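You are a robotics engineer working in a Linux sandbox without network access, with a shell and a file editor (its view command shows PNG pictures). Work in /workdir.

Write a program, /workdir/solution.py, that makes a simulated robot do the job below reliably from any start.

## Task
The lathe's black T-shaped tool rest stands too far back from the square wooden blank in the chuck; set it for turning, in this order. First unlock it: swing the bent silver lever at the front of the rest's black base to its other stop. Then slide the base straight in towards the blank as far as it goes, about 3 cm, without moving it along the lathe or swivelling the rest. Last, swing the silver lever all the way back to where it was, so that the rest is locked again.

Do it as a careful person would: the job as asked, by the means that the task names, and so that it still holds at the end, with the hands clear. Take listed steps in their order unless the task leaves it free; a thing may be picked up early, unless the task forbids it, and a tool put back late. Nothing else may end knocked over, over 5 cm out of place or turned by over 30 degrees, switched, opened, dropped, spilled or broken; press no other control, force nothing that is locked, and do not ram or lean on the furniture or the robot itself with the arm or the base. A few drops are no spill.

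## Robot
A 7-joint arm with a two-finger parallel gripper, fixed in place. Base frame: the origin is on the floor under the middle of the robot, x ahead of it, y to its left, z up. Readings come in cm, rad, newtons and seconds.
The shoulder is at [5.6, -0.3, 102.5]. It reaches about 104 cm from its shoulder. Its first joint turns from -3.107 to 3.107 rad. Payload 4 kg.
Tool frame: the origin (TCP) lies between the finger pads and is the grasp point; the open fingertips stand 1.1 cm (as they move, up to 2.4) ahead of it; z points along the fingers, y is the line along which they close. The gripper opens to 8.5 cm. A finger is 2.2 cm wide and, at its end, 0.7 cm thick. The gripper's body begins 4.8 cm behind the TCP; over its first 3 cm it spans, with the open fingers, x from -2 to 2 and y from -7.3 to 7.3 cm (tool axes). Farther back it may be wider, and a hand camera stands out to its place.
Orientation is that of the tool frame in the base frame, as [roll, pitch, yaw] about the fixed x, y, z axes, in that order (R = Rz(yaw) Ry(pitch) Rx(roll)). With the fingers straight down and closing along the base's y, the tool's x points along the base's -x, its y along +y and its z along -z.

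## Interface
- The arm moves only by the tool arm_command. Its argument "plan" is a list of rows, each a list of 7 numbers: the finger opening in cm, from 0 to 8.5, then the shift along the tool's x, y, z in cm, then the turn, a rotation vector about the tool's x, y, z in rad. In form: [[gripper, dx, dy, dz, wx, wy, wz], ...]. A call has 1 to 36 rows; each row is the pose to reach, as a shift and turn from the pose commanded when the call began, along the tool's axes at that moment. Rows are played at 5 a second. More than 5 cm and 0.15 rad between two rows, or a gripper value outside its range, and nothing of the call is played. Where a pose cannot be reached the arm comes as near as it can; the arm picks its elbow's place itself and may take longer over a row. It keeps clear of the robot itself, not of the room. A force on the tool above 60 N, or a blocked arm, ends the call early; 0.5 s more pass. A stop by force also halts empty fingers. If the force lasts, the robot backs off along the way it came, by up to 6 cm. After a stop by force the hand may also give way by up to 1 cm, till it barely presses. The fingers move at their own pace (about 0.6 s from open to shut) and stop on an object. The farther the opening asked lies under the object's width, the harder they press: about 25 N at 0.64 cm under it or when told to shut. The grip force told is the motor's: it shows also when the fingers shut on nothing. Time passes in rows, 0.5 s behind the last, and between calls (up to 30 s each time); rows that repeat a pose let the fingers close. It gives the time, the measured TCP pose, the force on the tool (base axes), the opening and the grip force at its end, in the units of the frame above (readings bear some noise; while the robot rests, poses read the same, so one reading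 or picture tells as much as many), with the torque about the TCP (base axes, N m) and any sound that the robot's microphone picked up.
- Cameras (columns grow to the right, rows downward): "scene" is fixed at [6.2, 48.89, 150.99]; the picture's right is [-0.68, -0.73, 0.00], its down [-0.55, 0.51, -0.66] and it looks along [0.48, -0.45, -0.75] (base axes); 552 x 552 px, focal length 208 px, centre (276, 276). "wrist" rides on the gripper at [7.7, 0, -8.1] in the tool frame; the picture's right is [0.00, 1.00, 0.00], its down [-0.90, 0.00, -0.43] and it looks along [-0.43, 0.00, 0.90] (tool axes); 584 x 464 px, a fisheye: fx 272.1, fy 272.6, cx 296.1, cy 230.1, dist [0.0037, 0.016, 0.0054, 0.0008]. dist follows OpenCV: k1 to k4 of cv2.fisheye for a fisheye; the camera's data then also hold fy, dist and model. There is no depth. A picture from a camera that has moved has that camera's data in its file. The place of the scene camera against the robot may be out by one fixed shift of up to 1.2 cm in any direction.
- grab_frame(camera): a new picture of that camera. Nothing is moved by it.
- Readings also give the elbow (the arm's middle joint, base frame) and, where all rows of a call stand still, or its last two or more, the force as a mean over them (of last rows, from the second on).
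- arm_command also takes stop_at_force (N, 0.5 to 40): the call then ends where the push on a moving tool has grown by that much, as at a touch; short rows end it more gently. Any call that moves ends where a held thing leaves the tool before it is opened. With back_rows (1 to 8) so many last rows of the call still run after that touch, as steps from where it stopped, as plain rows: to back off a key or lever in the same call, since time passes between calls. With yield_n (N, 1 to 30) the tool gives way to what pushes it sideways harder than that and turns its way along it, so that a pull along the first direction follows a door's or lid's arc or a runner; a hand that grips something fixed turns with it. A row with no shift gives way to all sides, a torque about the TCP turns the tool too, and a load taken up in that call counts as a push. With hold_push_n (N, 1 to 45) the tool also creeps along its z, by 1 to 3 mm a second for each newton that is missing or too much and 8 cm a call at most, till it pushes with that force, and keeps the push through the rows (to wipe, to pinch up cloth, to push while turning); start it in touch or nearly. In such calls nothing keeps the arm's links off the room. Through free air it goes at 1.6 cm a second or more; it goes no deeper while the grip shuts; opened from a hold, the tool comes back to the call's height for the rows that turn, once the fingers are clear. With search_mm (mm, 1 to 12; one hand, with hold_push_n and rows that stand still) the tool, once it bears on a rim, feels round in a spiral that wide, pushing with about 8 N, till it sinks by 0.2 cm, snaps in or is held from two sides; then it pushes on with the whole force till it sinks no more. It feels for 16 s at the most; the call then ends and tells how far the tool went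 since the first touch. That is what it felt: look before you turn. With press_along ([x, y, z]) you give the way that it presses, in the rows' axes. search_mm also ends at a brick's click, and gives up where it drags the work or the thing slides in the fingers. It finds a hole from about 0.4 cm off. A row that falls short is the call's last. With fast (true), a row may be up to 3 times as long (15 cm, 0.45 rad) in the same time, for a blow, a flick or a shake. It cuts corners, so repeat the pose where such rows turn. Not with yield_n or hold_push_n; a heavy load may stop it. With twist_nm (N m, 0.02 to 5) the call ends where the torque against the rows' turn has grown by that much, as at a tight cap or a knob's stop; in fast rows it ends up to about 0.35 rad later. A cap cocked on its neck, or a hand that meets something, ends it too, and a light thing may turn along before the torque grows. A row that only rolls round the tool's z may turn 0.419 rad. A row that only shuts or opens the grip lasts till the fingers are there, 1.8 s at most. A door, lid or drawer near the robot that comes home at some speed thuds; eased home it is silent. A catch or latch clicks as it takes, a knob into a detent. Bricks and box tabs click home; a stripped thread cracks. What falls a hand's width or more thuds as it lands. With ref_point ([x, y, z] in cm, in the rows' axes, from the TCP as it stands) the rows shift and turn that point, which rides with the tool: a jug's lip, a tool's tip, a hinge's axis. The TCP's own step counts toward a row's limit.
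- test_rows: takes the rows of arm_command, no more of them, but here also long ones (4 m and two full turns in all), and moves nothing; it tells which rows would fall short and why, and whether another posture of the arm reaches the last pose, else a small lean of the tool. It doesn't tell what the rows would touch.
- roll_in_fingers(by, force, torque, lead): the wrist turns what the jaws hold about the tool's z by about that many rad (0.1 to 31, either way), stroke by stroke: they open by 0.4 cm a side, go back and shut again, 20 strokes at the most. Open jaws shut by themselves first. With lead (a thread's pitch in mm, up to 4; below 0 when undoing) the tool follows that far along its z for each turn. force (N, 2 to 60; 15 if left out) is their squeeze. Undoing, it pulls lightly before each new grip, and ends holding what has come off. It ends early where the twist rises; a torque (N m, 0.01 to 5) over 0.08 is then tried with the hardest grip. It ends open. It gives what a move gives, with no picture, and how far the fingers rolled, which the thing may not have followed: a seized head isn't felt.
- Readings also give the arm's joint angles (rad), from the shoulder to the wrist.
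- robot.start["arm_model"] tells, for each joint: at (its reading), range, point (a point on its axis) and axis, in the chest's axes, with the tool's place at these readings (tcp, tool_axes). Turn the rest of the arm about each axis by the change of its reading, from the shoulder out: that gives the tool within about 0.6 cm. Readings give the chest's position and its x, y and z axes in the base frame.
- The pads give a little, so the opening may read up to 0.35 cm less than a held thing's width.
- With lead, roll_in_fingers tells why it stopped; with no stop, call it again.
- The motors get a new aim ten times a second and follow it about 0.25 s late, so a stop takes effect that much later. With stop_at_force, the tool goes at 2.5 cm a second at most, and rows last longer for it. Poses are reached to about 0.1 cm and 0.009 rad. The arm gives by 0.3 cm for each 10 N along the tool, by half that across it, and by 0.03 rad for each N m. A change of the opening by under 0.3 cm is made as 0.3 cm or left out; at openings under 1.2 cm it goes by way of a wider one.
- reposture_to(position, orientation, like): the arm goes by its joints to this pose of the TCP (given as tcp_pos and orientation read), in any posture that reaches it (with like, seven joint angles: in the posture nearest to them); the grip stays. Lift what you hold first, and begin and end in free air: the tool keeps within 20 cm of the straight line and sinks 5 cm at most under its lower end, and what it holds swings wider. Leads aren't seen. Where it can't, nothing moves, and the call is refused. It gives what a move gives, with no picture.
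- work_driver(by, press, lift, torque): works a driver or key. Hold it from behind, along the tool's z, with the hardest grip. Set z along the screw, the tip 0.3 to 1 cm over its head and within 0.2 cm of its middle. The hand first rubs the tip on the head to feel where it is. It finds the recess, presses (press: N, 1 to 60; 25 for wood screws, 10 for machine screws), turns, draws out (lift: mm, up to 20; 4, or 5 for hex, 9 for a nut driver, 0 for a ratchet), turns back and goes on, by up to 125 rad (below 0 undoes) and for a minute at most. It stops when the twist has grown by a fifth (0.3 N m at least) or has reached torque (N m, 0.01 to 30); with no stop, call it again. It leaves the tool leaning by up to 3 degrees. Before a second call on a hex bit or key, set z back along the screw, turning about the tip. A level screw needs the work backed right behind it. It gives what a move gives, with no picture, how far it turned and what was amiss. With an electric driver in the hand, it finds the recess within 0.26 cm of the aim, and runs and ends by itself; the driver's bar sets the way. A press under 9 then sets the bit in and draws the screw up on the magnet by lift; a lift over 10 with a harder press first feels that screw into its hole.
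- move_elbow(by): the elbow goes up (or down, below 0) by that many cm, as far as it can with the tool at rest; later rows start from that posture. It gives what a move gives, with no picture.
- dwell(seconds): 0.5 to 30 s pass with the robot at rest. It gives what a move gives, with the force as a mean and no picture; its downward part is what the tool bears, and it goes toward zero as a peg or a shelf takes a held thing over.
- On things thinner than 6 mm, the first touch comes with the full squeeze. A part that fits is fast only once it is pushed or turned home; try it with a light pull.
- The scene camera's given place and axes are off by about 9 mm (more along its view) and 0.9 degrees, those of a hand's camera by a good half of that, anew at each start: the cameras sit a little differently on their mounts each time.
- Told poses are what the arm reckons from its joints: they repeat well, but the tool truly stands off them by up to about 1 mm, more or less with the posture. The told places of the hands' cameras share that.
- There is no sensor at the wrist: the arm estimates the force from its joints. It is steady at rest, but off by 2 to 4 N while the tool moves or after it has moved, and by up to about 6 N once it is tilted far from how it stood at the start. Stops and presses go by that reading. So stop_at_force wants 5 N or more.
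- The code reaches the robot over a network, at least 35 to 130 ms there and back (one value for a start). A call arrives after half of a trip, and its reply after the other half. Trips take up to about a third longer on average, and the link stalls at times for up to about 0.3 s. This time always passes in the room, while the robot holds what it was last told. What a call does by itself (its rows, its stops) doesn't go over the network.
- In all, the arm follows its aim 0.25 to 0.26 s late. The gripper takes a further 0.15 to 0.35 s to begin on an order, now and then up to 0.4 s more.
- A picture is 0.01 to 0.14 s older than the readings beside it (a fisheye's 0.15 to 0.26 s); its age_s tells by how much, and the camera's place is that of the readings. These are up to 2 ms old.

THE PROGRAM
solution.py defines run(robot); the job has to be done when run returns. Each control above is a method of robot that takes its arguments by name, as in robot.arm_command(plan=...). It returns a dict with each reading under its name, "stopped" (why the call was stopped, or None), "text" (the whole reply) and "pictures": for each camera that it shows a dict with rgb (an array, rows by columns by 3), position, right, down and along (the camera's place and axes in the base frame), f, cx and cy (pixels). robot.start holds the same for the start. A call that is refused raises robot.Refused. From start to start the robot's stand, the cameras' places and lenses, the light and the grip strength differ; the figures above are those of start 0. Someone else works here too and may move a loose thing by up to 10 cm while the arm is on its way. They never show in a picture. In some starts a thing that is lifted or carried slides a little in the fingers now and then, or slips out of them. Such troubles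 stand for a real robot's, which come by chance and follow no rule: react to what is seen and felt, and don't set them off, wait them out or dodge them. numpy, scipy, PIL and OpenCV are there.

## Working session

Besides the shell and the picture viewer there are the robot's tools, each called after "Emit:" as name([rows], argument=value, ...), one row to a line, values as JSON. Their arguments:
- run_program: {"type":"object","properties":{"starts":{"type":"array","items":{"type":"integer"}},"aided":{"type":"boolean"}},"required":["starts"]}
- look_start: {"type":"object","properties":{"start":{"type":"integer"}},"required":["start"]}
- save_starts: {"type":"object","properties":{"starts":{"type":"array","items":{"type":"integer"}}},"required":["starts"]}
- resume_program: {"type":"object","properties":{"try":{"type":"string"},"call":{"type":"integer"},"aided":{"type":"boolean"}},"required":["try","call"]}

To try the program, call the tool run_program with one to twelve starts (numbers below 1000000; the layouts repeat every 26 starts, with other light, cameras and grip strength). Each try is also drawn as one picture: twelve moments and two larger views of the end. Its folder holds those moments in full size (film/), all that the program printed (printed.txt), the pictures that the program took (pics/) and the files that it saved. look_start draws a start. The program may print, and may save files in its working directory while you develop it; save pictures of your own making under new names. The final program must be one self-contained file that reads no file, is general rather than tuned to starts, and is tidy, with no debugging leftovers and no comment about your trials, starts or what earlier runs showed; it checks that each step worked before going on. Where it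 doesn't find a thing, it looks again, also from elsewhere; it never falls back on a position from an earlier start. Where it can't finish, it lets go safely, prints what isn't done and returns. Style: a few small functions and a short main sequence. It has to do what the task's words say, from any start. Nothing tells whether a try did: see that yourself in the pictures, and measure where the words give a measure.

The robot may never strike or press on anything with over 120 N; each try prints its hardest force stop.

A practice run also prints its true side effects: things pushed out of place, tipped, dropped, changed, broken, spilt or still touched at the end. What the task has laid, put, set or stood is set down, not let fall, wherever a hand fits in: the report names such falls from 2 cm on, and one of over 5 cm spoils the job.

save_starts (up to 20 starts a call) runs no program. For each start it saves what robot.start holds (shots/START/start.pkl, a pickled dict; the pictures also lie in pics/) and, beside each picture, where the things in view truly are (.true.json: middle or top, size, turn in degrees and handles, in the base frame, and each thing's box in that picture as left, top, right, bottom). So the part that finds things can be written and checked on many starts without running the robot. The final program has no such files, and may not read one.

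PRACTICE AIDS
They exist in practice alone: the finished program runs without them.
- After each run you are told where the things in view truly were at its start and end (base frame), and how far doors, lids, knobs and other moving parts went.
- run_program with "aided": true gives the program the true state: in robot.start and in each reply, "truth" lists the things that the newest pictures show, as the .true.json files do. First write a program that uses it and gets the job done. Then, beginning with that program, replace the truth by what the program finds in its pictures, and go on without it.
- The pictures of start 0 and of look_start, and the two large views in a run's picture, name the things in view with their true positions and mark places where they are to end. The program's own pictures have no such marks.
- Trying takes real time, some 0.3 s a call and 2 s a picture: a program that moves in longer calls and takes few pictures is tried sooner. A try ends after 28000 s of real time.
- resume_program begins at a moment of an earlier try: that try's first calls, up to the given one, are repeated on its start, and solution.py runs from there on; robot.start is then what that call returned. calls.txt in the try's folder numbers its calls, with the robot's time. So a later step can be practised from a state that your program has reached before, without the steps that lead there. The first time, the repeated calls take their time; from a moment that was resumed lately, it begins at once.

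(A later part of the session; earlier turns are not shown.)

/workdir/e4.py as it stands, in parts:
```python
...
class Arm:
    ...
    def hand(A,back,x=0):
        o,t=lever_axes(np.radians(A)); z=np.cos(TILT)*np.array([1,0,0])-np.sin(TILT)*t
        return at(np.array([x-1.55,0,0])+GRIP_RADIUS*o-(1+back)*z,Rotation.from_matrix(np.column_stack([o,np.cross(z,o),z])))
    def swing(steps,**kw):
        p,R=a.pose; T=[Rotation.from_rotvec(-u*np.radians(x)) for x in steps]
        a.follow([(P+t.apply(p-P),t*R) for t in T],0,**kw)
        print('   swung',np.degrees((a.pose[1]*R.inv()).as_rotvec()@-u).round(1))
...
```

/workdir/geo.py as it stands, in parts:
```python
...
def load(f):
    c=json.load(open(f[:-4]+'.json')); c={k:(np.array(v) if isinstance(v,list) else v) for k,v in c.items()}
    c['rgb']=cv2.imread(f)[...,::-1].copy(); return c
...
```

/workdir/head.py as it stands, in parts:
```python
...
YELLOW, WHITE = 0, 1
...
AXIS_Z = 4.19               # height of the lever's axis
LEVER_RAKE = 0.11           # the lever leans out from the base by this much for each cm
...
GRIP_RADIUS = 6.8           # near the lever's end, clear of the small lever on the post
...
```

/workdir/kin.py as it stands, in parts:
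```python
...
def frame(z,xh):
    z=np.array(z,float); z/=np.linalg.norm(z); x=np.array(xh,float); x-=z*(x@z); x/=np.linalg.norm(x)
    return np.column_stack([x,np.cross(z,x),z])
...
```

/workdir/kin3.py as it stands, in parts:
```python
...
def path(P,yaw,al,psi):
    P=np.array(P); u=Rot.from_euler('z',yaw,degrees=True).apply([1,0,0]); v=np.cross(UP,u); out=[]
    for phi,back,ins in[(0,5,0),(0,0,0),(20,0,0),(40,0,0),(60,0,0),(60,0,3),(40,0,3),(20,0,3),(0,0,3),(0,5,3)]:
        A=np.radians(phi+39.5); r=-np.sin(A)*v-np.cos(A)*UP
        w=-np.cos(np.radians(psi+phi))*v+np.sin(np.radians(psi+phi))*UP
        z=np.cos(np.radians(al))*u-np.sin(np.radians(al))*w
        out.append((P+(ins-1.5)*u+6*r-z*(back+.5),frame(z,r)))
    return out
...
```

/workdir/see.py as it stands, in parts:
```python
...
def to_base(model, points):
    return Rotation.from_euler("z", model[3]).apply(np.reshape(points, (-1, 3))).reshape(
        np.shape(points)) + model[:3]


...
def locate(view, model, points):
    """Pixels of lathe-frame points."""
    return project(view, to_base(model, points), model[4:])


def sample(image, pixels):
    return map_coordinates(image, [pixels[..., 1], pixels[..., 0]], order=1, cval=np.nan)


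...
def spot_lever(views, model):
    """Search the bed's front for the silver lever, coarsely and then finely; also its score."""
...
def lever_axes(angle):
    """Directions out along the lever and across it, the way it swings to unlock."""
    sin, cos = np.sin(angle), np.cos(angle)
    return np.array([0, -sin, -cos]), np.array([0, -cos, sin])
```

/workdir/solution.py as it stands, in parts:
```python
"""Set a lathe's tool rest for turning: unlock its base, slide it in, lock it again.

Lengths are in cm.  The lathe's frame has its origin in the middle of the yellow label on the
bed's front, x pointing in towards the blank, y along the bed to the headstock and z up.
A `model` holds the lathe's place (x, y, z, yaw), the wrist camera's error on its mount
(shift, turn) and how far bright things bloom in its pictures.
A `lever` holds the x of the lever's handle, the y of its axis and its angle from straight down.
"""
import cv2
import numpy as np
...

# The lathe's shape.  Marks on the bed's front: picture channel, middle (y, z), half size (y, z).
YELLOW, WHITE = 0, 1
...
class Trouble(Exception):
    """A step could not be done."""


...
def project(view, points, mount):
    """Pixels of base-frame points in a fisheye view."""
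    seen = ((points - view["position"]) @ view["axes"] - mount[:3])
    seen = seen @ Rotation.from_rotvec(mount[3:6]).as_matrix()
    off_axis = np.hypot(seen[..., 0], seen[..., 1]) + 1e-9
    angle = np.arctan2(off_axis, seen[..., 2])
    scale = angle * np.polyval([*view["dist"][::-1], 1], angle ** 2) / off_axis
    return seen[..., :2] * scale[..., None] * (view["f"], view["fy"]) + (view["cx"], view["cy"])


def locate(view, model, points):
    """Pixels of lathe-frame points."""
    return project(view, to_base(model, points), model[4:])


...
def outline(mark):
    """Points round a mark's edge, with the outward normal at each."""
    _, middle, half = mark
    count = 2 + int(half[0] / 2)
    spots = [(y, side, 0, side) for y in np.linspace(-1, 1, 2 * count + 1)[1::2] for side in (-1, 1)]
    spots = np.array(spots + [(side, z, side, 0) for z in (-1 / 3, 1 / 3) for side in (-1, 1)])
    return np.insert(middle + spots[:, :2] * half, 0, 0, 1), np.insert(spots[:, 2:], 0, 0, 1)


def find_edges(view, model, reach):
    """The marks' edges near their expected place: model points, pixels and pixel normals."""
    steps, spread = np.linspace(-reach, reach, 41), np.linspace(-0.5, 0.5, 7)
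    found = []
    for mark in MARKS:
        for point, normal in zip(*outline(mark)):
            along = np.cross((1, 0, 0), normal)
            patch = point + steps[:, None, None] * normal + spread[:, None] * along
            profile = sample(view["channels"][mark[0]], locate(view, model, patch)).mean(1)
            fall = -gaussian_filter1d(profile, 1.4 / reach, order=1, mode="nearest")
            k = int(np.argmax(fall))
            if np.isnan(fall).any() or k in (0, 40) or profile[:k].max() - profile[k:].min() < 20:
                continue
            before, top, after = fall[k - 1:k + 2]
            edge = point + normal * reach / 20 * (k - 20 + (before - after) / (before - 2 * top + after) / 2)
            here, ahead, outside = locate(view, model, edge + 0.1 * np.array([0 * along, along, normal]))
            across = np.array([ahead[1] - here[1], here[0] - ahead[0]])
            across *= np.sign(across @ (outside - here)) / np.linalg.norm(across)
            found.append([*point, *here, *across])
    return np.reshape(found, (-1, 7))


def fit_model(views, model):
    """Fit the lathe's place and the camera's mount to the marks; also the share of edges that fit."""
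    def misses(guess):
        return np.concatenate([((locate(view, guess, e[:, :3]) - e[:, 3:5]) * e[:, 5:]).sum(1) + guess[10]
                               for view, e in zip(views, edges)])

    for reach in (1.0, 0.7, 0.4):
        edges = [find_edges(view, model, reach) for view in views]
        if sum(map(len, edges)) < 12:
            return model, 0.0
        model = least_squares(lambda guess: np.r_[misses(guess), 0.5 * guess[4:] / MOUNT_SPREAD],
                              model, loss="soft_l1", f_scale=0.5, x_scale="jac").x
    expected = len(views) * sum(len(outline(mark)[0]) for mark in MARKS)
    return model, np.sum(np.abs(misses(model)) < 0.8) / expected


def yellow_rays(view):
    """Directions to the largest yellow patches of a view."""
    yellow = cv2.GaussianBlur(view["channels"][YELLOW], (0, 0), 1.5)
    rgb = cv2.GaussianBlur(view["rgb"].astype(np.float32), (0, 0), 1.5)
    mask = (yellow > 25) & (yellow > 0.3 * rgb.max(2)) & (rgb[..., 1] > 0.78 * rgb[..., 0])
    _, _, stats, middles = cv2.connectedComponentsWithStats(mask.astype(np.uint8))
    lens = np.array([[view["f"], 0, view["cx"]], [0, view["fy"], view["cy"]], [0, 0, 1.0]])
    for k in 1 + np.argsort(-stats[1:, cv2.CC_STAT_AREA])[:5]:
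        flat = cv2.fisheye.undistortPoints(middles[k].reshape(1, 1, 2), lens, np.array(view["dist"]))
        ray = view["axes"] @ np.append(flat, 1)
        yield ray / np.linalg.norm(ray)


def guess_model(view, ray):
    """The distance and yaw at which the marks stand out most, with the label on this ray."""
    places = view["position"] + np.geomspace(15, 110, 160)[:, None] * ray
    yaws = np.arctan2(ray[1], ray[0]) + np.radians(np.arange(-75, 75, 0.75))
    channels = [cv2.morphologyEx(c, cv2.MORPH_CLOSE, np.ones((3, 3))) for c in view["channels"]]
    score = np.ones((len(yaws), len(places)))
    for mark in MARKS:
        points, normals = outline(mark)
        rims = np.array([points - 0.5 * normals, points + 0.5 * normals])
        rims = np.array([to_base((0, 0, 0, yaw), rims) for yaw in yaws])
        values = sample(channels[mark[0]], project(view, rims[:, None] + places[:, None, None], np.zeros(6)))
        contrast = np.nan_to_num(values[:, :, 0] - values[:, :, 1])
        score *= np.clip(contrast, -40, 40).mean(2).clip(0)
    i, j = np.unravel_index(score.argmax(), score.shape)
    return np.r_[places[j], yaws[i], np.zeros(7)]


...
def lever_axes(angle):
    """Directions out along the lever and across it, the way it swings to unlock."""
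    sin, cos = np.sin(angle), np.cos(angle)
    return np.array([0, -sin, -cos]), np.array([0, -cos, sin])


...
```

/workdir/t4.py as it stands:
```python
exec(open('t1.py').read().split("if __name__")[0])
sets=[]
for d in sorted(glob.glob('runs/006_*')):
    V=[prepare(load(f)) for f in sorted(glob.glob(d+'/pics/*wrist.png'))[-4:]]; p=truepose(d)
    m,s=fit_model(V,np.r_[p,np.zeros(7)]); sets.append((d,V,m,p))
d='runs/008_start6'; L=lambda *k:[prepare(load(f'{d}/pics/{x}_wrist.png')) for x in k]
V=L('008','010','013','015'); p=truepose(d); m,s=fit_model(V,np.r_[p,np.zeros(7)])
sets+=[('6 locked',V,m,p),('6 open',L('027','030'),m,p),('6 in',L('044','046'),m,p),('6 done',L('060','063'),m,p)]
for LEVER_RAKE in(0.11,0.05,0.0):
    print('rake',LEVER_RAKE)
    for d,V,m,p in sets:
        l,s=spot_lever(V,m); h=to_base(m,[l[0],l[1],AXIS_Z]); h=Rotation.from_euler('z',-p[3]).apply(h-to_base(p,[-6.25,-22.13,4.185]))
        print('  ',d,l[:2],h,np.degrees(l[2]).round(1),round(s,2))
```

View /workdir/v.png

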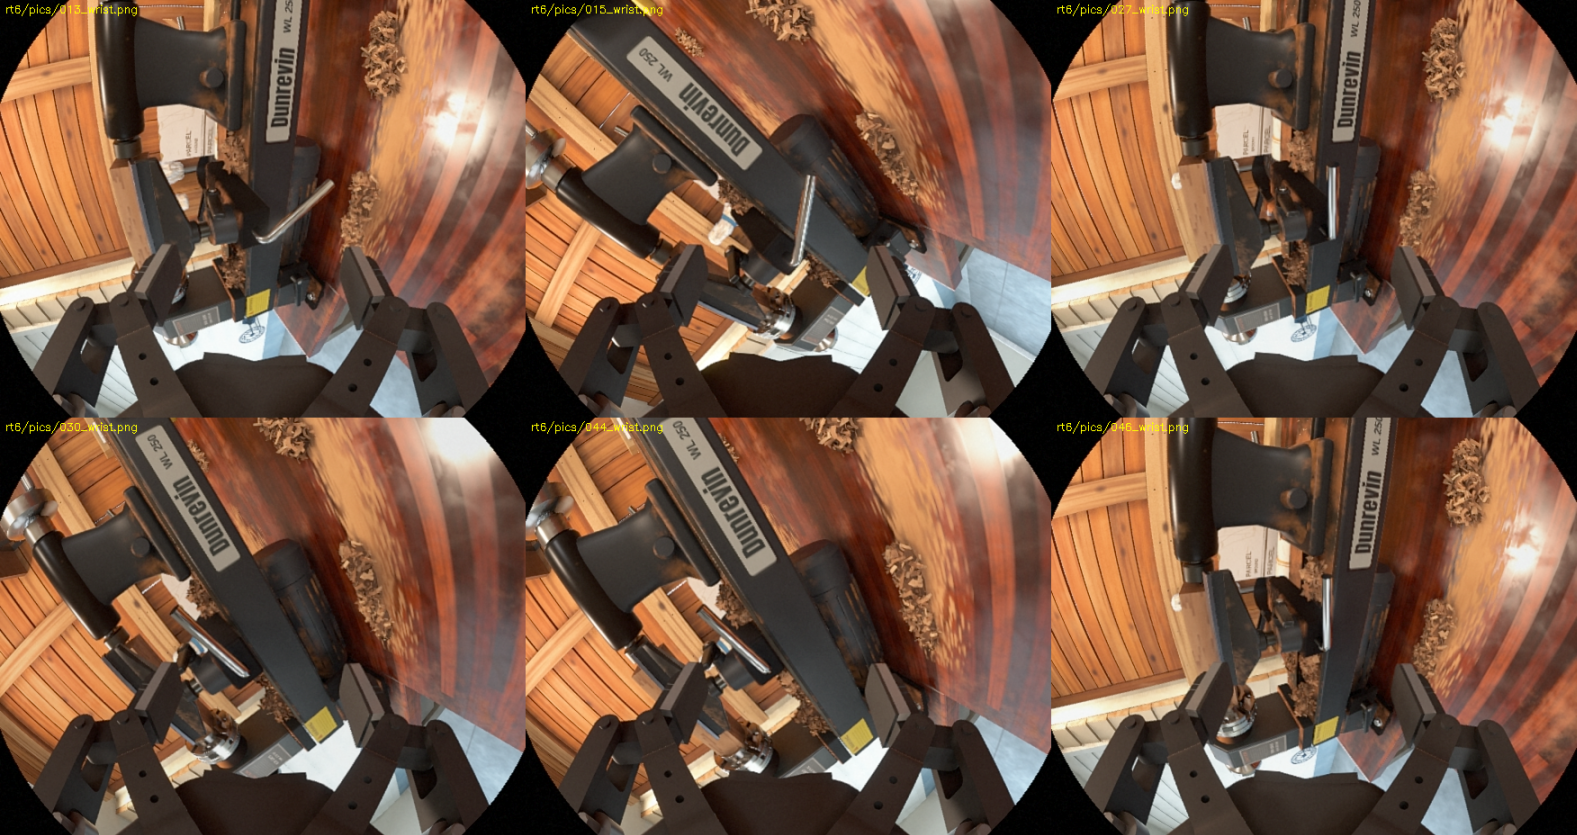

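```bash
cd /workdir && cut -c1-230 runs/005_start0/printed.txt | tail -32; sed -n '/^def run/,$p' runs/005_start0/solution.py
```

```text
  > 21.2 [55.98, -13.74, 99.81] F [-0.4, 4.0, -1.3] T [-0.14, 0.43, -0.13] g 2.07 2.1 q [-2.9, -0.9, -1.6, 2.3, -2.0, 1.7, -0.3] el [37.0, 9.0, 130.0] None []  base lever=9.2 base=3.0 []
15 tool force [-2.5  3.2  1.1]
look [('tool rest base lever', 9.2), ('tool rest base', 3.0), ('tool rest post lever', 0.0), ('tool rest', -0.0), ('clump of shavings before the tool rest', None)]
  > 22.1 [55.95, -14.13, 100.26] F [1.9, 3.5, -0.1] T [-0.14, 0.62, -0.04] g 2.04 2.1 q [-2.9, -0.9, -1.6, 2.3, -2.0, 1.7, -0.2] el [37.0, 10.0, 129.0] None []  base lever=15.8 base=3.0 []
20 tool force [-3.   0.9  2.5]
  > 23.1 [55.94, -14.44, 100.63] F [1.2, 3.3, 0.8] T [-0.14, 0.72, 0.01] g 2.04 1.9 q [-2.8, -0.9, -1.5, 2.3, -1.9, 1.6, -0.2] el [36.0, 11.0, 129.0] None []  base lever=20.4 base=3.0 []
25 tool force [-3.3  0.1  1.4]
  > 23.8 [55.95, -14.7, 101.08] F [-1.0, 4.7, -1.0] T [-0.15, 0.53, -0.26] g 2.07 2.8 q [-2.8, -0.9, -1.5, 2.3, -1.9, 1.6, -0.2] el [36.0, 12.0, 129.0] None []  base lever=25.3 base=3.0 []
30 tool force [-4.1  2.8  0.2]
look [('tool rest base lever', 25.3), ('tool rest base', 3.0), ('tool rest post lever', 0.0), ('tool rest', -0.0), ('clump of shavings before the tool rest', None)]
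  > 24.8 [55.99, -14.92, 101.55] F [-1.8, 3.8, 0.7] T [0.02, 0.76, -0.03] g 2.07 2.7 q [-2.7, -0.9, -1.4, 2.2, -1.9, 1.6, -0.2] el [36.0, 14.0, 129.0] None []  base lever=30.3 base=3.0 []
35 tool force [-3.8  1.1 -1.5]
  > 25.5 [56.02, -15.18, 102.01] F [-3.1, 4.4, -0.2] T [-0.13, 0.5, -0.17] g 2.07 2.9 q [-2.7, -0.9, -1.4, 2.2, -1.9, 1.5, -0.1] el [35.0, 15.0, 128.0] None []  base lever=35.2 base=2.99 []
40 tool force [-4.3  2.2 -2.4]
  > 26.3 [56.04, -15.35, 102.46] F [-2.5, 3.8, 0.1] T [-0.03, 0.79, -0.22] g 2.07 3.2 q [-2.6, -0.9, -1.3, 2.2, -1.9, 1.5, -0.1] el [35.0, 17.0, 128.0] None []  base lever=39.6 base=2.98 []
45 tool force [-3.8  1.3 -2.2]
look [('tool rest base lever', 39.6), ('tool rest base', 2.98), ('tool rest post lever', 0.1), ('tool rest', -0.0), ('clump of shavings before the tool rest', None)]
  > 27.2 [56.12, -15.55, 103.02] F [-3.1, 3.0, -0.7] T [-0.12, 0.55, -0.15] g 2.07 2.9 q [-2.6, -0.9, -1.3, 2.2, -1.9, 1.5, -0.1] el [35.0, 18.0, 127.0] None []  base lever=45.0 base=2.97 []
50 tool force [-3.   2.  -2.5]
  > 27.9 [56.2, -15.59, 103.47] F [-1.2, 3.4, -0.9] T [-0.13, 0.59, -0.17] g 2.07 2.8 q [-2.6, -1.0, -1.3, 2.2, -1.9, 1.5, -0.0] el [35.0, 19.0, 126.0] None []  base lever=48.9 base=2.95 []
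55 tool force [-3.5  1.1 -0.8]
  > 28.8 [56.27, -15.67, 104.0] F [-1.2, 0.6, -1.6] T [-0.07, 0.41, -0.07] g 2.07 2.0 q [-2.5, -1.0, -1.2, 2.2, -1.8, 1.4, -0.0] el [35.0, 21.0, 126.0] None []  base lever=53.8 base=2.94 []
60 tool force [-0.9  1.8 -0.5]
look [('tool rest base lever', 53.9), ('tool rest base', 2.93), ('tool rest post lever', 0.1), ('tool rest', -0.0), ('clump of shavings before the tool rest', None)]
  > 29.7 [56.36, -15.66, 104.54] F [-3.0, 2.6, -0.9] T [-0.06, 0.57, -0.25] g 2.07 2.4 q [-2.5, -1.0, -1.2, 2.2, -1.8, 1.4, 0.0] el [34.0, 22.0, 125.0] None []  base lever=58.8 base=2.92 []
65 tool force [-2.7  1.5 -2.6]
  > 30.4 [56.48, -15.61, 104.77] F [-3.9, 1.8, -5.8] T [-0.05, 0.51, -0.05] g 2.18 4.5 q [-2.5, -1.0, -1.1, 2.2, -1.8, 1.4, 0.0] el [34.0, 23.0, 123.0] None []  base lever=60.0 base=2.89 []
70 tool force [-3.6  6.1 -1.5]
  > 31.2 [56.55, -15.48, 104.86] F [-3.3, 2.1, -10.6] T [0.08, 0.64, -0.34] g 2.24 7.0 q [-2.5, -1.1, -1.1, 2.2, -1.8, 1.4, 0.1] el [34.0, 24.0, 122.0] None []  base lever=60.0 base=2.87 []
75 tool force [-6.3  9.3  0.7]
look [('tool rest base lever', 60.0), ('tool rest base', 2.87), ('tool rest post lever', 0.1), ('tool rest', -0.0), ('clump of shavings before the tool rest', None)]
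look [('tool rest base lever', 60.0), ('tool rest base', 2.87), ('tool rest post lever', 0.1), ('tool rest', -0.0), ('clump of shavings before the tool rest', None)]
def run(robot):
    a=Arm(robot)
    L=truth(robot.start,'tool rest base lever')
    P=np.array(L['pivot']); u=-np.array(L['axis']); u/=np.linalg.norm(u); v=np.cross(UP,u)
    def tool(pitch,yaw=0,top=-1):
        d=Rot.from_rotvec(UP*np.radians(yaw)).apply(u)
        z=d*np.cos(np.radians(pitch))-UP*np.sin(np.radians(pitch))
        return frame(z,top*(UP+d*.2))
    def look():
        r=robot.grab_frame(camera='wrist')
        print('look',[(t['name'],t.get('now')) for t in r['truth'] if 'tool rest' in t['name']])
    for k,(pitch,yaw,off) in enumerate([(55,0,(-20,0,14)),(45,0,(-12,0,6)),(40,25,(-9,-7,3)),(40,-25,(-9,4,3)),(35,0,(-7,-3,0))]):
        a.go(P+u*off[0]+v*off[1]+UP*off[2],tool(pitch,yaw)); look()
    al=np.radians(25)
    def at(phi,back=0,rad=6.0):
        A=np.radians(phi+39.5); r=-np.sin(A)*v-np.cos(A)*UP; t=-np.cos(A)*v+np.sin(A)*UP
        z=np.cos(al)*u-np.sin(al)*t
        return P-1.5*u+rad*r-z*(back+.5), frame(z,r)
    a.go(*at(0,4),grip=4); look()
    a.go(*at(0,0),step=1,stop_at_force=10); look()
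    a.go(*at(0,0),grip=2.0); look()
    for phi in range(5,80,5):
        r=a.go(*at(phi),stop_at_force=25); 
        f=np.array(r['ft_force']); print(phi,'tool force',np.round(a.R.T@f,1))
        if phi%15==0: look()
        if r['stopped']: break
    look()
```

```bash
cd /workdir && cat > t5.py <<'E'
exec(open('t4.py').read().split("for LEVER_RAKE")[0])
def lever_score(views, model, xs, ys, angle):
    outward, across = lever_axes(angle)
    radii = RAD[:, None]
    rod = radii * outward + (GRIP_RADIUS - radii) * (LEVER_RAKE, 0, 0)
    lines = rod + np.array([-SIDE, -0.3, 0, 0.3, SIDE])[:, None, None] * across
    hubs = np.stack(np.meshgrid(xs, ys, AXIS_Z, indexing="ij"), -1)
    score = 0
    for view in views:
        white = sample(view["soft"], locate(view, model, hubs[..., None, :] + lines))
        ridge = white[:, :, 1:4].mean(2) - white[:, :, [0, 4]].max(2)
        score = score + (np.tanh(GAIN * np.nan_to_num(ridge)) @ WT) / len(views)
    return score
for LEVER_RAKE,GAIN,SIDE,BL,ends in[(.05,1,.8,1,0),(.05,1,.8,1,1),(.02,1,.8,1,1),(.08,1,.8,1,1),(.05,1,.7,1.5,1),(.05,.5,.8,1.5,1)]:
    RAD=np.r_[np.linspace(0,8,17)]; WT=np.ones(17)/17
    if ends: RAD=np.r_[RAD,-.8,8.7]; WT=np.r_[WT,-1/17,-1/17]
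    print('rake',LEVER_RAKE,GAIN,SIDE,BL,ends)
    for d,V,m,p in sets:
        for v in V: v['soft']=cv2.GaussianBlur(np.log(v['channels'][WHITE]+15),(0,0),BL)
        l,s=spot_lever(V,m); h=to_base(m,[l[0],l[1],AXIS_Z]); h=Rotation.from_euler('z',-p[3]).apply(h-to_base(p,[-6.25,-22.13,4.185]))
        print('  ',d[-8:],l[:2],h,np.degrees(l[2]).round(1),round(s,2))
E
time python3 t5.py
```

```text
rake 0.05 1 0.8 1 0
   6_start0 [ -7.8  -22.24] [-1.48 -0.1  -0.04] 39.0 0.63
   _start11 [ -7.7  -22.12] [-1.51 -0.14  0.26] 39.2 0.64
   _start14 [ -7.89 -22.26] [-1.72 -0.06 -0.05] 39.2 0.63
   6_start7 [ -7.91 -22.31] [-1.65 -0.17  0.05] 39.2 0.66
   6 locked [ -7.91 -22.28] [-1.86 -0.08  0.04] 39.5 0.63
   6 open [ -8.13 -21.96] [-2.08  0.24  0.04] 102.5 0.6
   6 in [ -3.94 -21.73] [2.11 0.45 0.04] 102.3 0.58
   6 done [ -3.45 -21.97] [2.61 0.22 0.04] 38.9 0.65
rake 0.05 1 0.8 1 1
   6_start0 [ -7.85 -22.3 ] [-1.53 -0.15 -0.04] 39.0 0.63
   _start11 [ -7.8  -22.18] [-1.61 -0.2   0.26] 39.2 0.64
   _start14 [ -7.89 -22.26] [-1.72 -0.06 -0.05] 39.2 0.64
   6_start7 [ -7.91 -22.31] [-1.65 -0.17  0.05] 39.2 0.67
   6 locked [ -7.91 -22.31] [-1.86 -0.11  0.04] 39.2 0.64
   6 open [ -8.15 -21.96] [-2.1   0.24  0.04] 102.5 0.63
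   6 in [ -3.96 -21.73] [2.1  0.45 0.04] 102.3 0.61
   6 done [ -3.46 -22.  ] [2.6  0.18 0.04] 38.6 0.67
rake 0.02 1 0.8 1 1
   6_start0 [ -7.7  -22.38] [-1.38 -0.24 -0.04] 37.2 0.62
   _start11 [ -7.65 -22.21] [-1.46 -0.23  0.26] 38.4 0.63
   _start14 [ -7.76 -22.31] [-1.58 -0.11 -0.05] 37.8 0.64
   6_start7 [ -7.8  -22.42] [-1.55 -0.28  0.05] 37.8 0.66
   6 locked [ -7.8  -22.39] [-1.75 -0.19  0.04] 37.8 0.63
   6 open [ -8.11 -21.59] [-2.05  0.61  0.04] 102.0 0.61
   6 in [ -3.9  -21.79] [2.16 0.39 0.04] 102.3 0.58
   6 done [ -3.31 -22.03] [2.75 0.15 0.04] 37.8 0.66
rake 0.08 1 0.8 1 1
   6_start0 [ -7.96 -22.21] [-1.63 -0.06 -0.04] 40.2 0.63
   _start11 [ -7.91 -22.13] [-1.72 -0.15  0.26] 40.1 0.64
   _start14 [ -8.   -22.18] [-1.82  0.02 -0.05] 40.4 0.64
   6_start7 [ -8.04 -22.26] [-1.79 -0.13  0.05] 40.5 0.67
   6 locked [ -8.04 -22.26] [-1.99 -0.06  0.04] 40.4 0.64
   6 open [ -8.2  -21.96] [-2.14  0.24  0.04] 102.5 0.65
   6 in [ -3.96 -22.06] [2.1  0.12 0.04] 102.9 0.64
   6 done [ -3.6  -21.97] [2.45 0.21 0.04] 39.2 0.68
rake 0.05 1 0.7 1.5 1
   6_start0 [ -7.85 -22.27] [-1.53 -0.13 -0.04] 39.2 0.57
   _start11 [ -7.94 -22.26] [-1.75 -0.28  0.26] 39.5 0.57
   _start14 [ -7.89 -22.24] [-1.72 -0.03 -0.05] 39.2 0.54
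   6_start7 [ -7.96 -22.36] [-1.7  -0.22  0.05] 39.2 0.57
   6 locked [ -7.96 -22.33] [-1.9  -0.13  0.04] 39.2 0.57
   6 open [ -8.11 -21.97] [-2.05  0.23  0.04] 102.5 0.61
   6 in [ -3.9 -21.7] [2.16 0.49 0.04] 101.7 0.58
   6 done [ -3.72 -22.13] [2.34 0.06 0.04] 38.7 0.59
rake 0.05 0.5 0.8 1.5 1
   6_start0 [ -7.8  -22.24] [-1.48 -0.1  -0.04] 39.0 0.34
   _start11 [ -7.89 -22.24] [-1.7  -0.25  0.26] 39.5 0.34
   _start14 [ -7.85 -22.18] [-1.67  0.02 -0.05] 39.5 0.35
   6_start7 [ -7.91 -22.31] [-1.65 -0.17  0.05] 39.2 0.36
   6 locked [ -7.91 -22.28] [-1.86 -0.08  0.04] 39.5 0.34
   6 open [ -8.15 -21.94] [-2.1   0.26  0.04] 102.5 0.38
   6 in [ -3.94 -21.73] [2.11 0.45 0.04] 102.3 0.34
   6 done [ -3.6  -22.06] [2.45 0.12 0.04] 38.7 0.35
real	1m51.420s
user	3m13.546s
sys	0m24.153s
```

```bash
cd /workdir && python3 - <<'E'
import pickle
s=pickle.load(open('shots/6/start.pkl','rb'))
print([k for k in s]); am=s['arm_model']; print(type(am)); print(am if not isinstance(am,dict) else {k:(v if k!='joints' else v[:2]) for k,v in am.items()}); print(s['chest position'],s['chest axes'])
E
```

```text
['stopped', 'text', 't', 'tcp_pos', 'orientation', 'ft_force', 'ft_torque', 'grip_width', 'grasp_force', 'joint angles', 'elbow', 'chest position', 'chest axes', 'pictures', 'arm_model']
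<class 'dict'>
{'at': [0.33388, 0.03194, -0.2063, 1.43588, 0.00663, 1.67517, 2.60263], 'range': [[-3.05433, 3.05433], [-2.19911, 2.19911], [-3.05433, 3.05433], [0.03491, 2.53073], [-3.05433, 3.05433], [-2.04204, 2.04204], [-3.05433, 3.05433]], 'point': [[6.0, 0.0, -12.84], [6.18, -0.51, 0.0], [7.02, -0.89, 21.03], [7.32, -0.12, 42.06], [24.78, 11.07, 44.22], [33.81, 16.5, 45.32], [33.8, 16.51, 28.57]], 'axis': [[0.0, 0.0, 1.0], [-0.3277, 0.9448, 0.0], [-0.0301, -0.0104, -0.9995], [-0.5142, 0.8576, 0.0065], [-0.8534, -0.5109, -0.1036], [-0.5136, 0.858, -0.0001], [0.0004, 0.0004, 1.0]], 'slides': [False, False, False, False, False, False, False], 'tcp': [33.79, 16.5, 14.37], 'tool_axes': [[-1.0, -0.0005, 0.0004], [-0.0005, 1.0, -0.0004], [-0.0004, -0.0004, -1.0]]}
[0.02, 0.01, 102.47] [[1.0, -0.0002, 0.0], [0.0002, 1.0, 0.0], [0.0, 0.0, 1.0]]
```

```bash
cd /workdir && cat > main.py <<'E'
"""Set a lathe's tool rest for turning: unlock its base, slide it in, lock it again.

Lengths are in cm.  The lathe's frame has its origin in the middle of the yellow label on the
bed's front, x pointing in towards the blank, y along the bed to the headstock and z up.
A `model` holds the lathe's place (x, y, z, yaw), the wrist camera's error on its mount
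(shift, turn) and how far bright things bloom in its pictures.
A `lever` holds the x of the lever's handle, the y of its axis and its angle from straight down.
A `pose` is a position and a Rotation of the tool in the base frame.
"""
import cv2
import numpy as np
from scipy.ndimage import gaussian_filter1d, map_coordinates
from scipy.optimize import least_squares
from scipy.spatial.transform import Rotation

# The lathe's shape.  Marks on the bed's front: picture channel, middle (y, z), half size (y, z).
YELLOW, WHITE = 0, 1
MARKS = [(YELLOW, (0.0, 0.0), (3.19, 2.21)), (WHITE, (-37.05, -0.96), (8.14, 1.42))]
BED_FRONT = np.array([-8.0, -22.0])     # middle of the stretch where the lever is looked for
AXIS_Z = 4.19                           # height of the lever's axis
LEVER_RAKE = 0.08                       # the lever leans out from the base by this for each cm
SWING = np.radians(60)                  # from one stop of the lever to the other
COLLAR = np.array([2.65, 0.0, 2.6])     # where the base is pushed, from the lever's hub
TRAVEL = 3.1                            # the base's way in; more would crowd the blank's corners

# The hand.  Viewpoints: offset from the lever's hub, and the tool's yaw, pitch and roll in degrees.
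CLEAR = (-12.5, -6, 23), (15, 65, -20)
FRONT = (-11.5, -3, 8), (10, 52, 0)
SIDE = (-8.5, -8, 4), (25, 38, 0)
HIGH = (-7.5, -6, 7), (8, 30, -90)
LOW = (-7.5, -7, 0), (15, 25, -45)
POSTURE = [0.2, 0.0, 1.2, -0.5, 1.5, -1.8]      # joints 2 to 7: elbow up, the wrist free to roll
MOUNT_SPREAD = np.array([0.4, 0.4, 0.4, 0.008, 0.008, 0.008, 0.5])
GRIP_RADIUS = 6.8                       # near the lever's end, clear of the small lever on the post
TILT = 27                               # degrees that the fingers lean from the slide's direction
SHUT_TIP = 2.4                          # the shut fingertips ahead of the TCP
WIDE, AJAR, SHUT = 8.5, 3.0, 0.0
TRIES = 3


class Trouble(Exception):
    """A step could not be done."""


# ---------------------------------------------------------------- seeing

def prepare(picture):
    """Add the camera's axes and the channels that the searches use to a wrist picture."""
    rgb = picture["rgb"].astype(np.float32)
    return dict(picture,
                axes=np.column_stack([picture[name] for name in ("right", "down", "along")]),
                channels=(rgb[..., :2].min(2) - rgb[..., 2], rgb.min(2)),
                sheen=cv2.GaussianBlur(np.log(rgb.min(2) + 15), (0, 0), 1))


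def to_base(model, points):
    """Lathe-frame points in the base frame."""
    return points @ Rotation.from_euler("z", model[3]).as_matrix().T + model[:3]


def project(view, points, mount):
    """Pixels of base-frame points in a fisheye view."""
    seen = (points - view["position"]) @ view["axes"] - mount[:3]
    seen = seen @ Rotation.from_rotvec(mount[3:6]).as_matrix()
    off_axis = np.hypot(seen[..., 0], seen[..., 1]) + 1e-9
    angle = np.arctan2(off_axis, seen[..., 2])
    scale = angle * np.polyval([*view["dist"][::-1], 1], angle ** 2) / off_axis
    return seen[..., :2] * scale[..., None] * (view["f"], view["fy"]) + (view["cx"], view["cy"])


def locate(view, model, points):
    """Pixels of lathe-frame points."""
    return project(view, to_base(model, points), model[4:])


def sample(image, pixels):
    return map_coordinates(image, [pixels[..., 1], pixels[..., 0]], order=1, cval=np.nan)


def outline(mark):
    """Points round a mark's edge, with the outward normal at each."""
    _, middle, half = mark
    ys = np.linspace(-1, 1, 5 + 2 * int(half[0] / 2))[1::2]
    spots = np.array([(y, side, 0, side) for y in ys for side in (-1, 1)]
                     + [(side, z, side, 0) for z in (-1 / 3, 1 / 3) for side in (-1, 1)])
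    return np.insert(middle + spots[:, :2] * half, 0, 0, 1), np.insert(spots[:, 2:], 0, 0, 1)


def find_edges(view, model, reach):
    """The marks' edges near their expected place: model points, pixels and pixel normals."""
    steps, spread = np.linspace(-reach, reach, 41), np.linspace(-0.5, 0.5, 7)
    found = []
    for mark in MARKS:
        for point, normal in zip(*outline(mark)):
            along = np.cross((1, 0, 0), normal)
            patch = point + steps[:, None, None] * normal + spread[:, None] * along
            profile = sample(view["channels"][mark[0]], locate(view, model, patch)).mean(1)
            fall = -gaussian_filter1d(profile, 1.4 / reach, order=1, mode="nearest")
            k = int(np.argmax(fall))
            if np.isnan(fall).any() or k in (0, 40) or profile[:k].max() - profile[k:].min() < 20:
                continue
            before, top, after = fall[k - 1:k + 2]
            offset = steps[k] + reach / 40 * (before - after) / (before - 2 * top + after)
            probes = point + offset * normal + 0.1 * np.array([0 * along, along, normal])
            here, ahead, outside = locate(view, model, probes)
            across = np.array([ahead[1] - here[1], here[0] - ahead[0]])
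            across *= np.sign(across @ (outside - here)) / np.linalg.norm(across)
            found.append([*point, *here, *across])
    return np.reshape(found, (-1, 7))


def fit_model(views, model):
    """Fit the lathe's place and the camera's mount to the marks; also the share of edges that fit."""
    def misses(guess):
        return guess[10] + np.concatenate([((locate(view, guess, e[:, :3]) - e[:, 3:5]) * e[:, 5:]).sum(1)
                                           for view, e in zip(views, edges)])

    for reach in (1.0, 0.7, 0.4):
        edges = [find_edges(view, model, reach) for view in views]
        if sum(map(len, edges)) < 12:
            return model, 0.0
        model = least_squares(lambda guess: np.r_[misses(guess), 0.5 * guess[4:] / MOUNT_SPREAD],
                              model, loss="soft_l1", f_scale=0.5, x_scale="jac").x
    expected = len(views) * sum(len(outline(mark)[0]) for mark in MARKS)
    return model, np.sum(np.abs(misses(model)) < 0.8) / expected


def yellow_rays(view):
    """Directions to the largest yellow patches of a view."""
    yellow = cv2.GaussianBlur(view["channels"][YELLOW], (0, 0), 1.5)
    rgb = cv2.GaussianBlur(view["rgb"].astype(np.float32), (0, 0), 1.5)
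    mask = (yellow > 25) & (yellow > 0.3 * rgb.max(2)) & (rgb[..., 1] > 0.78 * rgb[..., 0])
    _, _, stats, middles = cv2.connectedComponentsWithStats(mask.astype(np.uint8))
    lens = np.array([[view["f"], 0, view["cx"]], [0, view["fy"], view["cy"]], [0, 0, 1.0]])
    for k in 1 + np.argsort(-stats[1:, cv2.CC_STAT_AREA])[:5]:
        flat = cv2.fisheye.undistortPoints(middles[k].reshape(1, 1, 2), lens, np.array(view["dist"]))
        ray = view["axes"] @ np.append(flat, 1)
        yield ray / np.linalg.norm(ray)


def guess_model(view, ray):
    """The distance and yaw at which the marks stand out most, with the label on this ray."""
    places = view["position"] + np.geomspace(15, 110, 160)[:, None] * ray
    yaws = np.arctan2(ray[1], ray[0]) + np.radians(np.arange(-75, 75, 0.75))
    channels = [cv2.morphologyEx(c, cv2.MORPH_CLOSE, np.ones((3, 3))) for c in view["channels"]]
    score = np.ones((len(yaws), len(places)))
    for mark in MARKS:
        points, normals = outline(mark)
        rims = np.array([points - 0.5 * normals, points + 0.5 * normals])
        rims = np.array([to_base((0, 0, 0, yaw), rims) for yaw in yaws])
        pixels = project(view, rims[:, None] + places[:, None, None], np.zeros(6))
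        values = sample(channels[mark[0]], pixels)
        contrast = np.nan_to_num(values[:, :, 0] - values[:, :, 1])
        score *= np.clip(contrast, -40, 40).mean(2).clip(0)
    i, j = np.unravel_index(score.argmax(), score.shape)
    return np.r_[places[j], yaws[i], np.zeros(7)]


def lever_axes(angle):
    """Directions out along the lever and across it, the way it swings to unlock."""
    sin, cos = np.sin(angle), np.cos(angle)
    return np.array([0, -sin, -cos]), np.array([0, -cos, sin])


def lever_score(views, model, xs, ys, angle):
    """How well a bright rod of the lever's size shows at this angle, for each x and y."""
    outward, across = lever_axes(angle)
    radii, weights = np.r_[-0.8, np.linspace(0, 8, 13), 8.7], np.r_[-1, np.ones(13), -1] / 13
    rod = np.outer(radii, outward) + np.outer(GRIP_RADIUS - radii, (LEVER_RAKE, 0, 0))
    lines = rod + np.array([-0.8, -0.3, 0, 0.3, 0.8])[:, None, None] * across
    hubs = np.stack(np.meshgrid(xs, ys, AXIS_Z, indexing="ij"), -1)
    score = 0
    for view in views:
        sheen = sample(view["sheen"], locate(view, model, hubs[..., None, :] + lines))
        ridge = sheen[:, :, 1:4].mean(2) - sheen[:, :, [0, 4]].max(2)
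        score = score + np.tanh(np.nan_to_num(ridge)) @ weights / len(views)
    return score


def spot_lever(views, model):
    """Search the bed's front for the silver lever, coarsely and then finely; None if it is not seen."""
    best, spans, counts = np.r_[BED_FRONT + (2, 0), 1.2], np.array([4.0, 17.0, 0.7]), (17, 86, 25)
    for _ in range(3):
        grid = [b + np.linspace(-s, s, n) for b, s, n in zip(best, spans, counts)]
        score = np.stack([lever_score(views, model, *grid[:2], angle) for angle in grid[2]], -1)
        best = np.array([g[k] for g, k in zip(grid, np.unravel_index(score.argmax(), score.shape))])
        spans, counts = 3 * spans / (np.array(counts) - 1), (11, 11, 11)
    return best if score.max() > 0.35 else None


def measure_slide(before, after, model, lever):
    """How far the lever has gone inwards between two views that look down on it alike."""
    xs = lever[0] + np.arange(-2, 7, 0.02)
    first, second = (lever_score([view], model, xs, *lever[1:])[:, 0] for view in (before, after))
    return 0.02 * np.argmax(np.correlate(second.clip(0), first[:200].clip(0)))


# ---------------------------------------------------------------- moving

class Arm:
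    """The robot with its latest readings, moved by base-frame poses."""

    def __init__(self, robot):
        self.robot, self.now = robot, robot.start

    @property
    def pose(self):
        return np.array(self.now["tcp_pos"]), Rotation.from_euler("xyz", self.now["orientation"])

    def follow(self, poses, opening, limit):
        """Pass through the poses and settle; True if a push of `limit` newtons stopped the arm."""
        place, turn = self.pose
        rows = [np.r_[opening, turn.inv().apply(p - place), (turn.inv() * r).as_rotvec()].tolist()
                for p, r in poses]
        self.now = self.robot.arm_command(plan=rows + rows[-1:], stop_at_force=limit)
        return self.now["stopped"] is not None

    def move(self, pose, opening, step=3.0, limit=20):
        """Go straight towards a pose; True if a push stopped the arm."""
        place, turn = self.pose
        shift, twist = pose[0] - place, (turn.inv() * pose[1]).as_rotvec()
        count = min(35, 1 + int(max(np.linalg.norm(shift) / step, np.linalg.norm(twist) / 0.12)))
        shares = np.linspace(0, 1, count + 1)[1:]
        return self.follow([(place + s * shift, turn * Rotation.from_rotvec(s * twist)) for s in shares],
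                           opening, limit)

    def reach(self, pose, opening, **care):
        """Go straight to a pose through free air, and check that the tool is there."""
        if self.move(pose, opening, **care):
            raise Trouble("the hand met something on its way")
        place, turn = self.pose
        if np.linalg.norm(pose[0] - place) > 0.6 or (turn.inv() * pose[1]).magnitude() > 0.06:
            raise Trouble("a pose is out of reach")

    def back_off(self):
        """Let go of what is held and draw the hand back along its fingers."""
        if 0.5 < self.now["grip_width"] < AJAR - 0.3:
            self.move(self.pose, AJAR)
        place, turn = self.pose
        self.move((place - turn.apply((0, 0, 5)), turn), float(np.clip(self.now["grip_width"], 0, WIDE)))

    def look(self, pose):
        """A wrist view from as near to this pose as the arm gets."""
        if self.move(pose, WIDE):
            raise Trouble("the hand met something on its way")
        return prepare(self.robot.grab_frame(camera="wrist")["pictures"]["wrist"])


def aim(yaw, pitch, roll=0):
    """The tool turned left by yaw, dipped by pitch and rolled; unrolled, its camera is below."""
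    return Rotation.from_euler("ZYZ", (yaw, 90 + pitch, roll), degrees=True)


def pose_at(model, lever, offset, turn):
    """The pose at a lathe-frame offset from the lever's hub."""
    return to_base(model, np.r_[lever[:2], AXIS_Z] + offset), Rotation.from_euler("z", model[3]) * turn


def look_from(arm, model, lever, *viewpoints):
    return [arm.look(pose_at(model, lever, offset, aim(*angles))) for offset, angles in viewpoints]


def first_axis(robot):
    """Where the arm's first joint has its axis, at the shoulder's height."""
    return robot.start["chest position"] + np.array(robot.start["arm_model"]["point"][0]) * (1, 1, 0)


def take_posture(arm, model, lever):
    """Stand clear above the lever, with the joints set to work at it."""
    place, turn = pose_at(model, lever, CLEAR[0], aim(*CLEAR[1]))
    x, y, _ = place - first_axis(arm.robot)
    try:
        arm.now = arm.robot.reposture_to(position=place.tolist(), orientation=turn.as_euler("xyz").tolist(),
                                         like=[float(np.arctan2(y, x)), *POSTURE])
    except arm.robot.Refused:
        arm.move((place, turn), WIDE)


# ---------------------------------------------------------------- the job

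def find_lathe(arm):
    """Look round from above the bench, near the start's bearing first, till both marks show."""
    axis = first_axis(arm.robot)
    x, y, _ = arm.pose[0] - axis
    start = np.degrees(np.arctan2(y, x))
    for turn in (0, 30, -30, 60, 45, 15, -15, -45, -60):
        bearing = start - np.copysign(1, start) * turn
        place = axis + Rotation.from_euler("z", bearing, degrees=True).apply((33, 0, 22.5))
        view = arm.look((place, aim(bearing + 5, 56)))
        for ray in yellow_rays(view):
            model, share = fit_model([view], guess_model(view, ray))
            if share > 0.75:
                return model
    raise Trouble("the lathe was not found")


def find_lever(arm, rough):
    """Measure the lathe and the lever from near by, from other spots too if need be."""
    take_posture(arm, rough, BED_FRONT)
    for aside in (0, -3, 3):
        views = look_from(arm, rough, BED_FRONT + (0, aside), FRONT, SIDE, HIGH, LOW)
        model, share = fit_model(views, rough)
        lever = spot_lever(views, model) if share > 0.7 else None
        if lever is not None:
            return model, lever
    raise Trouble("the silver lever was not found")


def see_lever(arm, model, lever):
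    """The lever as it stands now."""
    for viewpoints in ((HIGH, LOW), (FRONT, SIDE, HIGH, LOW)):
        seen = spot_lever(look_from(arm, model, lever, *viewpoints), model)
        if seen is not None:
            return seen
    raise Trouble("the silver lever is out of sight")


def grip_lever(arm, model, lever):
    """Take the lever's handle between the fingers; True if it is held."""
    outward, across = lever_axes(lever[2])
    ahead = Rotation.from_rotvec(TILT * outward, degrees=True).apply((1, 0, 0))
    turn = Rotation.from_matrix(np.column_stack([outward, np.cross(ahead, outward), ahead]))
    arm.reach(pose_at(model, lever, GRIP_RADIUS * outward - 5 * ahead, turn), AJAR)
    if arm.move(pose_at(model, lever, GRIP_RADIUS * outward - 0.7 * ahead, turn), AJAR, step=0.5, limit=10):
        return False
    arm.follow([arm.pose], SHUT, limit=30)
    return 0.6 < arm.now["grip_width"] < 1.5


def turn_lever(arm, model, lever, goal):
    """Carry the held lever round its axis, slowly at the last; True if a stop is felt near the goal."""
    way, arc = np.sign(goal - lever[2]), abs(np.degrees(goal - lever[2]))
    axis = -way * Rotation.from_euler("z", model[3]).apply((1, 0, 0))
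    hub, (place, turn) = to_base(model, np.r_[lever[:2], AXIS_Z]), arm.pose
    angles = np.r_[np.arange(4, arc - 6, 4), np.arange(max(arc - 6, 1), arc + 12, 1)]
    swings = Rotation.from_rotvec(np.outer(angles, axis), degrees=True)
    stopped = arm.follow([(hub + swing.apply(place - hub), swing * turn) for swing in swings], SHUT, limit=12)
    return stopped and (arm.pose[1] * turn.inv()).as_rotvec(degrees=True) @ axis > arc - 5


def swing_lever(arm, model, lever, goal):
    """Swing the lever to its stop at the angle `goal`, which has to be both felt and seen."""
    held = lever
    for _ in range(TRIES):
        felt = grip_lever(arm, model, held) and turn_lever(arm, model, held, goal)
        arm.back_off()
        held = see_lever(arm, model, lever)
        if felt and abs(held[2] - goal) < np.radians(5):
            return np.r_[lever[:2], goal]
    raise Trouble("the lever does not get to its stop")


def push_base(arm, model, lever, depth):
    """Push the base in with the shut fingers; the depth reached, and whether it would go no farther."""
    turn = aim(0, TILT, -90)
    touch = COLLAR - turn.apply((0, 0, SHUT_TIP))
    clear, end = (pose_at(model, lever, touch + (x, 0, 0), turn) for x in (-4.5, depth))
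    arm.reach(clear, SHUT)
    blocked = arm.move(end, SHUT, step=0.3)
    short = Rotation.from_euler("z", -model[3]).apply(end[0] - arm.pose[0])[0]
    arm.reach(clear, SHUT)
    return depth - short, blocked


def slide_base(arm, model, lever):
    """Slide the base in: most of the way, then by what the pictures show to be left."""
    before, = look_from(arm, model, lever, HIGH)
    depth = TRAVEL - 0.6
    for _ in range(1 + TRIES):
        depth, blocked = push_base(arm, model, lever, depth)
        after, = look_from(arm, model, lever + (depth, 0, 0), HIGH)
        slid = measure_slide(before, after, model, lever)
        if slid > TRAVEL - (0.5 if blocked else 0.13):
            return lever + (slid, 0, 0)
        if blocked or abs(slid - depth) > 1:
            break
        depth += TRAVEL - slid + 0.12           # the arm gives a little under the push
    raise Trouble(f"the base went in by only {slid:.1f} cm")


def run(robot):
    arm, to_do = Arm(robot), ["unlock the base", "slide it in", "lock it again"]
    try:
        model, locked = find_lever(arm, find_lathe(arm))
        lever = swing_lever(arm, model, locked, locked[2] + SWING)
        to_do.pop(0)
        lever = slide_base(arm, model, lever)
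        to_do.pop(0)
        lever = swing_lever(arm, model, lever, locked[2])
        to_do.pop(0)
        arm.move(pose_at(model, lever, FRONT[0], aim(*FRONT[1])), WIDE)
        print(f"The rest is locked again, {lever[0] - locked[0]:.1f} cm nearer to the blank.")
    except (Trouble, robot.Refused) as trouble:
        print(f"Stopped: {trouble}. Not done: {', '.join(to_do) or 'drawing the hand back'}.")
        arm.back_off()
E
cat > dbg.py <<'E'


# ---- practice logging
class Spy:
    def __init__(s, robot): s.r = robot; s.start = robot.start; s.Refused = robot.Refused
    def tr(s, r):
        o = ''
        for t in r.get('truth') or []:
            n = {'tool rest base lever': 'L', 'tool rest base': 'B', 'tool rest post lever': 'P', 'tool rest': 'R'}.get(t['name'])
            if n: o += f" {n}={t['now']}" + (f"{t['pivot']}" if n == 'L' else '')
        return o
    def __getattr__(s, name):
        def call(**kw):
            try: r = getattr(s.r, name)(**kw)
            except s.Refused as e: LOG('REFUSED', name, e); raise
            if name == 'grab_frame': LOG('  look', s.tr(r)); return r
            ex = [l[:110] for l in r['text'].split('\n') if 'reach' in l or 'stopped' in l]
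            LOG(name[:3], r['t'], r['tcp_pos'], 'F', r['ft_force'], 'g', r['grip_width'], 'q', np.round(r['joint angles'], 1).tolist(), ex or '', s.tr(r))
            return r
        return call
_log = []
def LOG(*a): _log.append(' '.join(map(str, a)))
def _wrap(name, show=False):
    f = globals()[name]
    def g(*a, **k):
        r = f(*a, **k)
        t = r if not isinstance(r, tuple) else r
        s = f'== {name} ' + (' '.join(str(np.round(x, 3).tolist()) for x in t) if isinstance(t, tuple) else str(None if t is None else np.round(t, 3).tolist()))
        LOG(s)
        return r
    globals()[name] = g
for _n in ('fit_model', 'spot_lever', 'measure_slide', 'push_base', 'grip_lever', 'turn_lever'): _wrap(_n)
_run = run
def run(robot):
    for t in robot.start.get('truth') or []:
        if t['name'] == 'tool rest base lever': LOG('PIVOT', t['pivot'], np.degrees(np.arctan2(-t['axis'][1], -t['axis'][0])))
    try: _run(Spy(robot))
    finally: open('log.txt', 'w').write('\n'.join(_log) + '\n')
E
python3 - <<'E'
import sys; sys.path.insert(0,'/workdir')
from main import *
from geo import load
o,t=lever_axes(.7); print(Rotation.from_rotvec(TILT*o,degrees=True).apply((1,0,0)), np.cos(np.radians(27))*np.array([1,0,0])-np.sin(np.radians(27))*t)
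m=np.load('/workdir/m6.npy'); L=lambda k:prepare(load(f'/workdir/runs/008_start6/pics/{k}_wrist.png'))
import time; t=time.time(); l=spot_lever([L(k) for k in('008','010','013','015')],m); print(l,time.time()-t)
print(measure_slide(L('027'),L('046'),m,l+(0,0,SWING)))
E
cat main.py dbg.py > solution.py
```

```text
[ 0.89100652 -0.34723109  0.29246871] [ 0.89100652  0.34723109 -0.29246871]
[ -7.955      -22.2          0.69833333] 1.8032560348510742
4.22
```

```bash
cd /workdir && sed -i 's/Rotation.from_rotvec(TILT \* outward/Rotation.from_rotvec(-TILT * outward/; s/    outward, across = lever_axes(lever\[2\])/    outward, _ = lever_axes(lever[2])/' main.py && cat main.py dbg.py > solution.py
```

```text
(no output)
```

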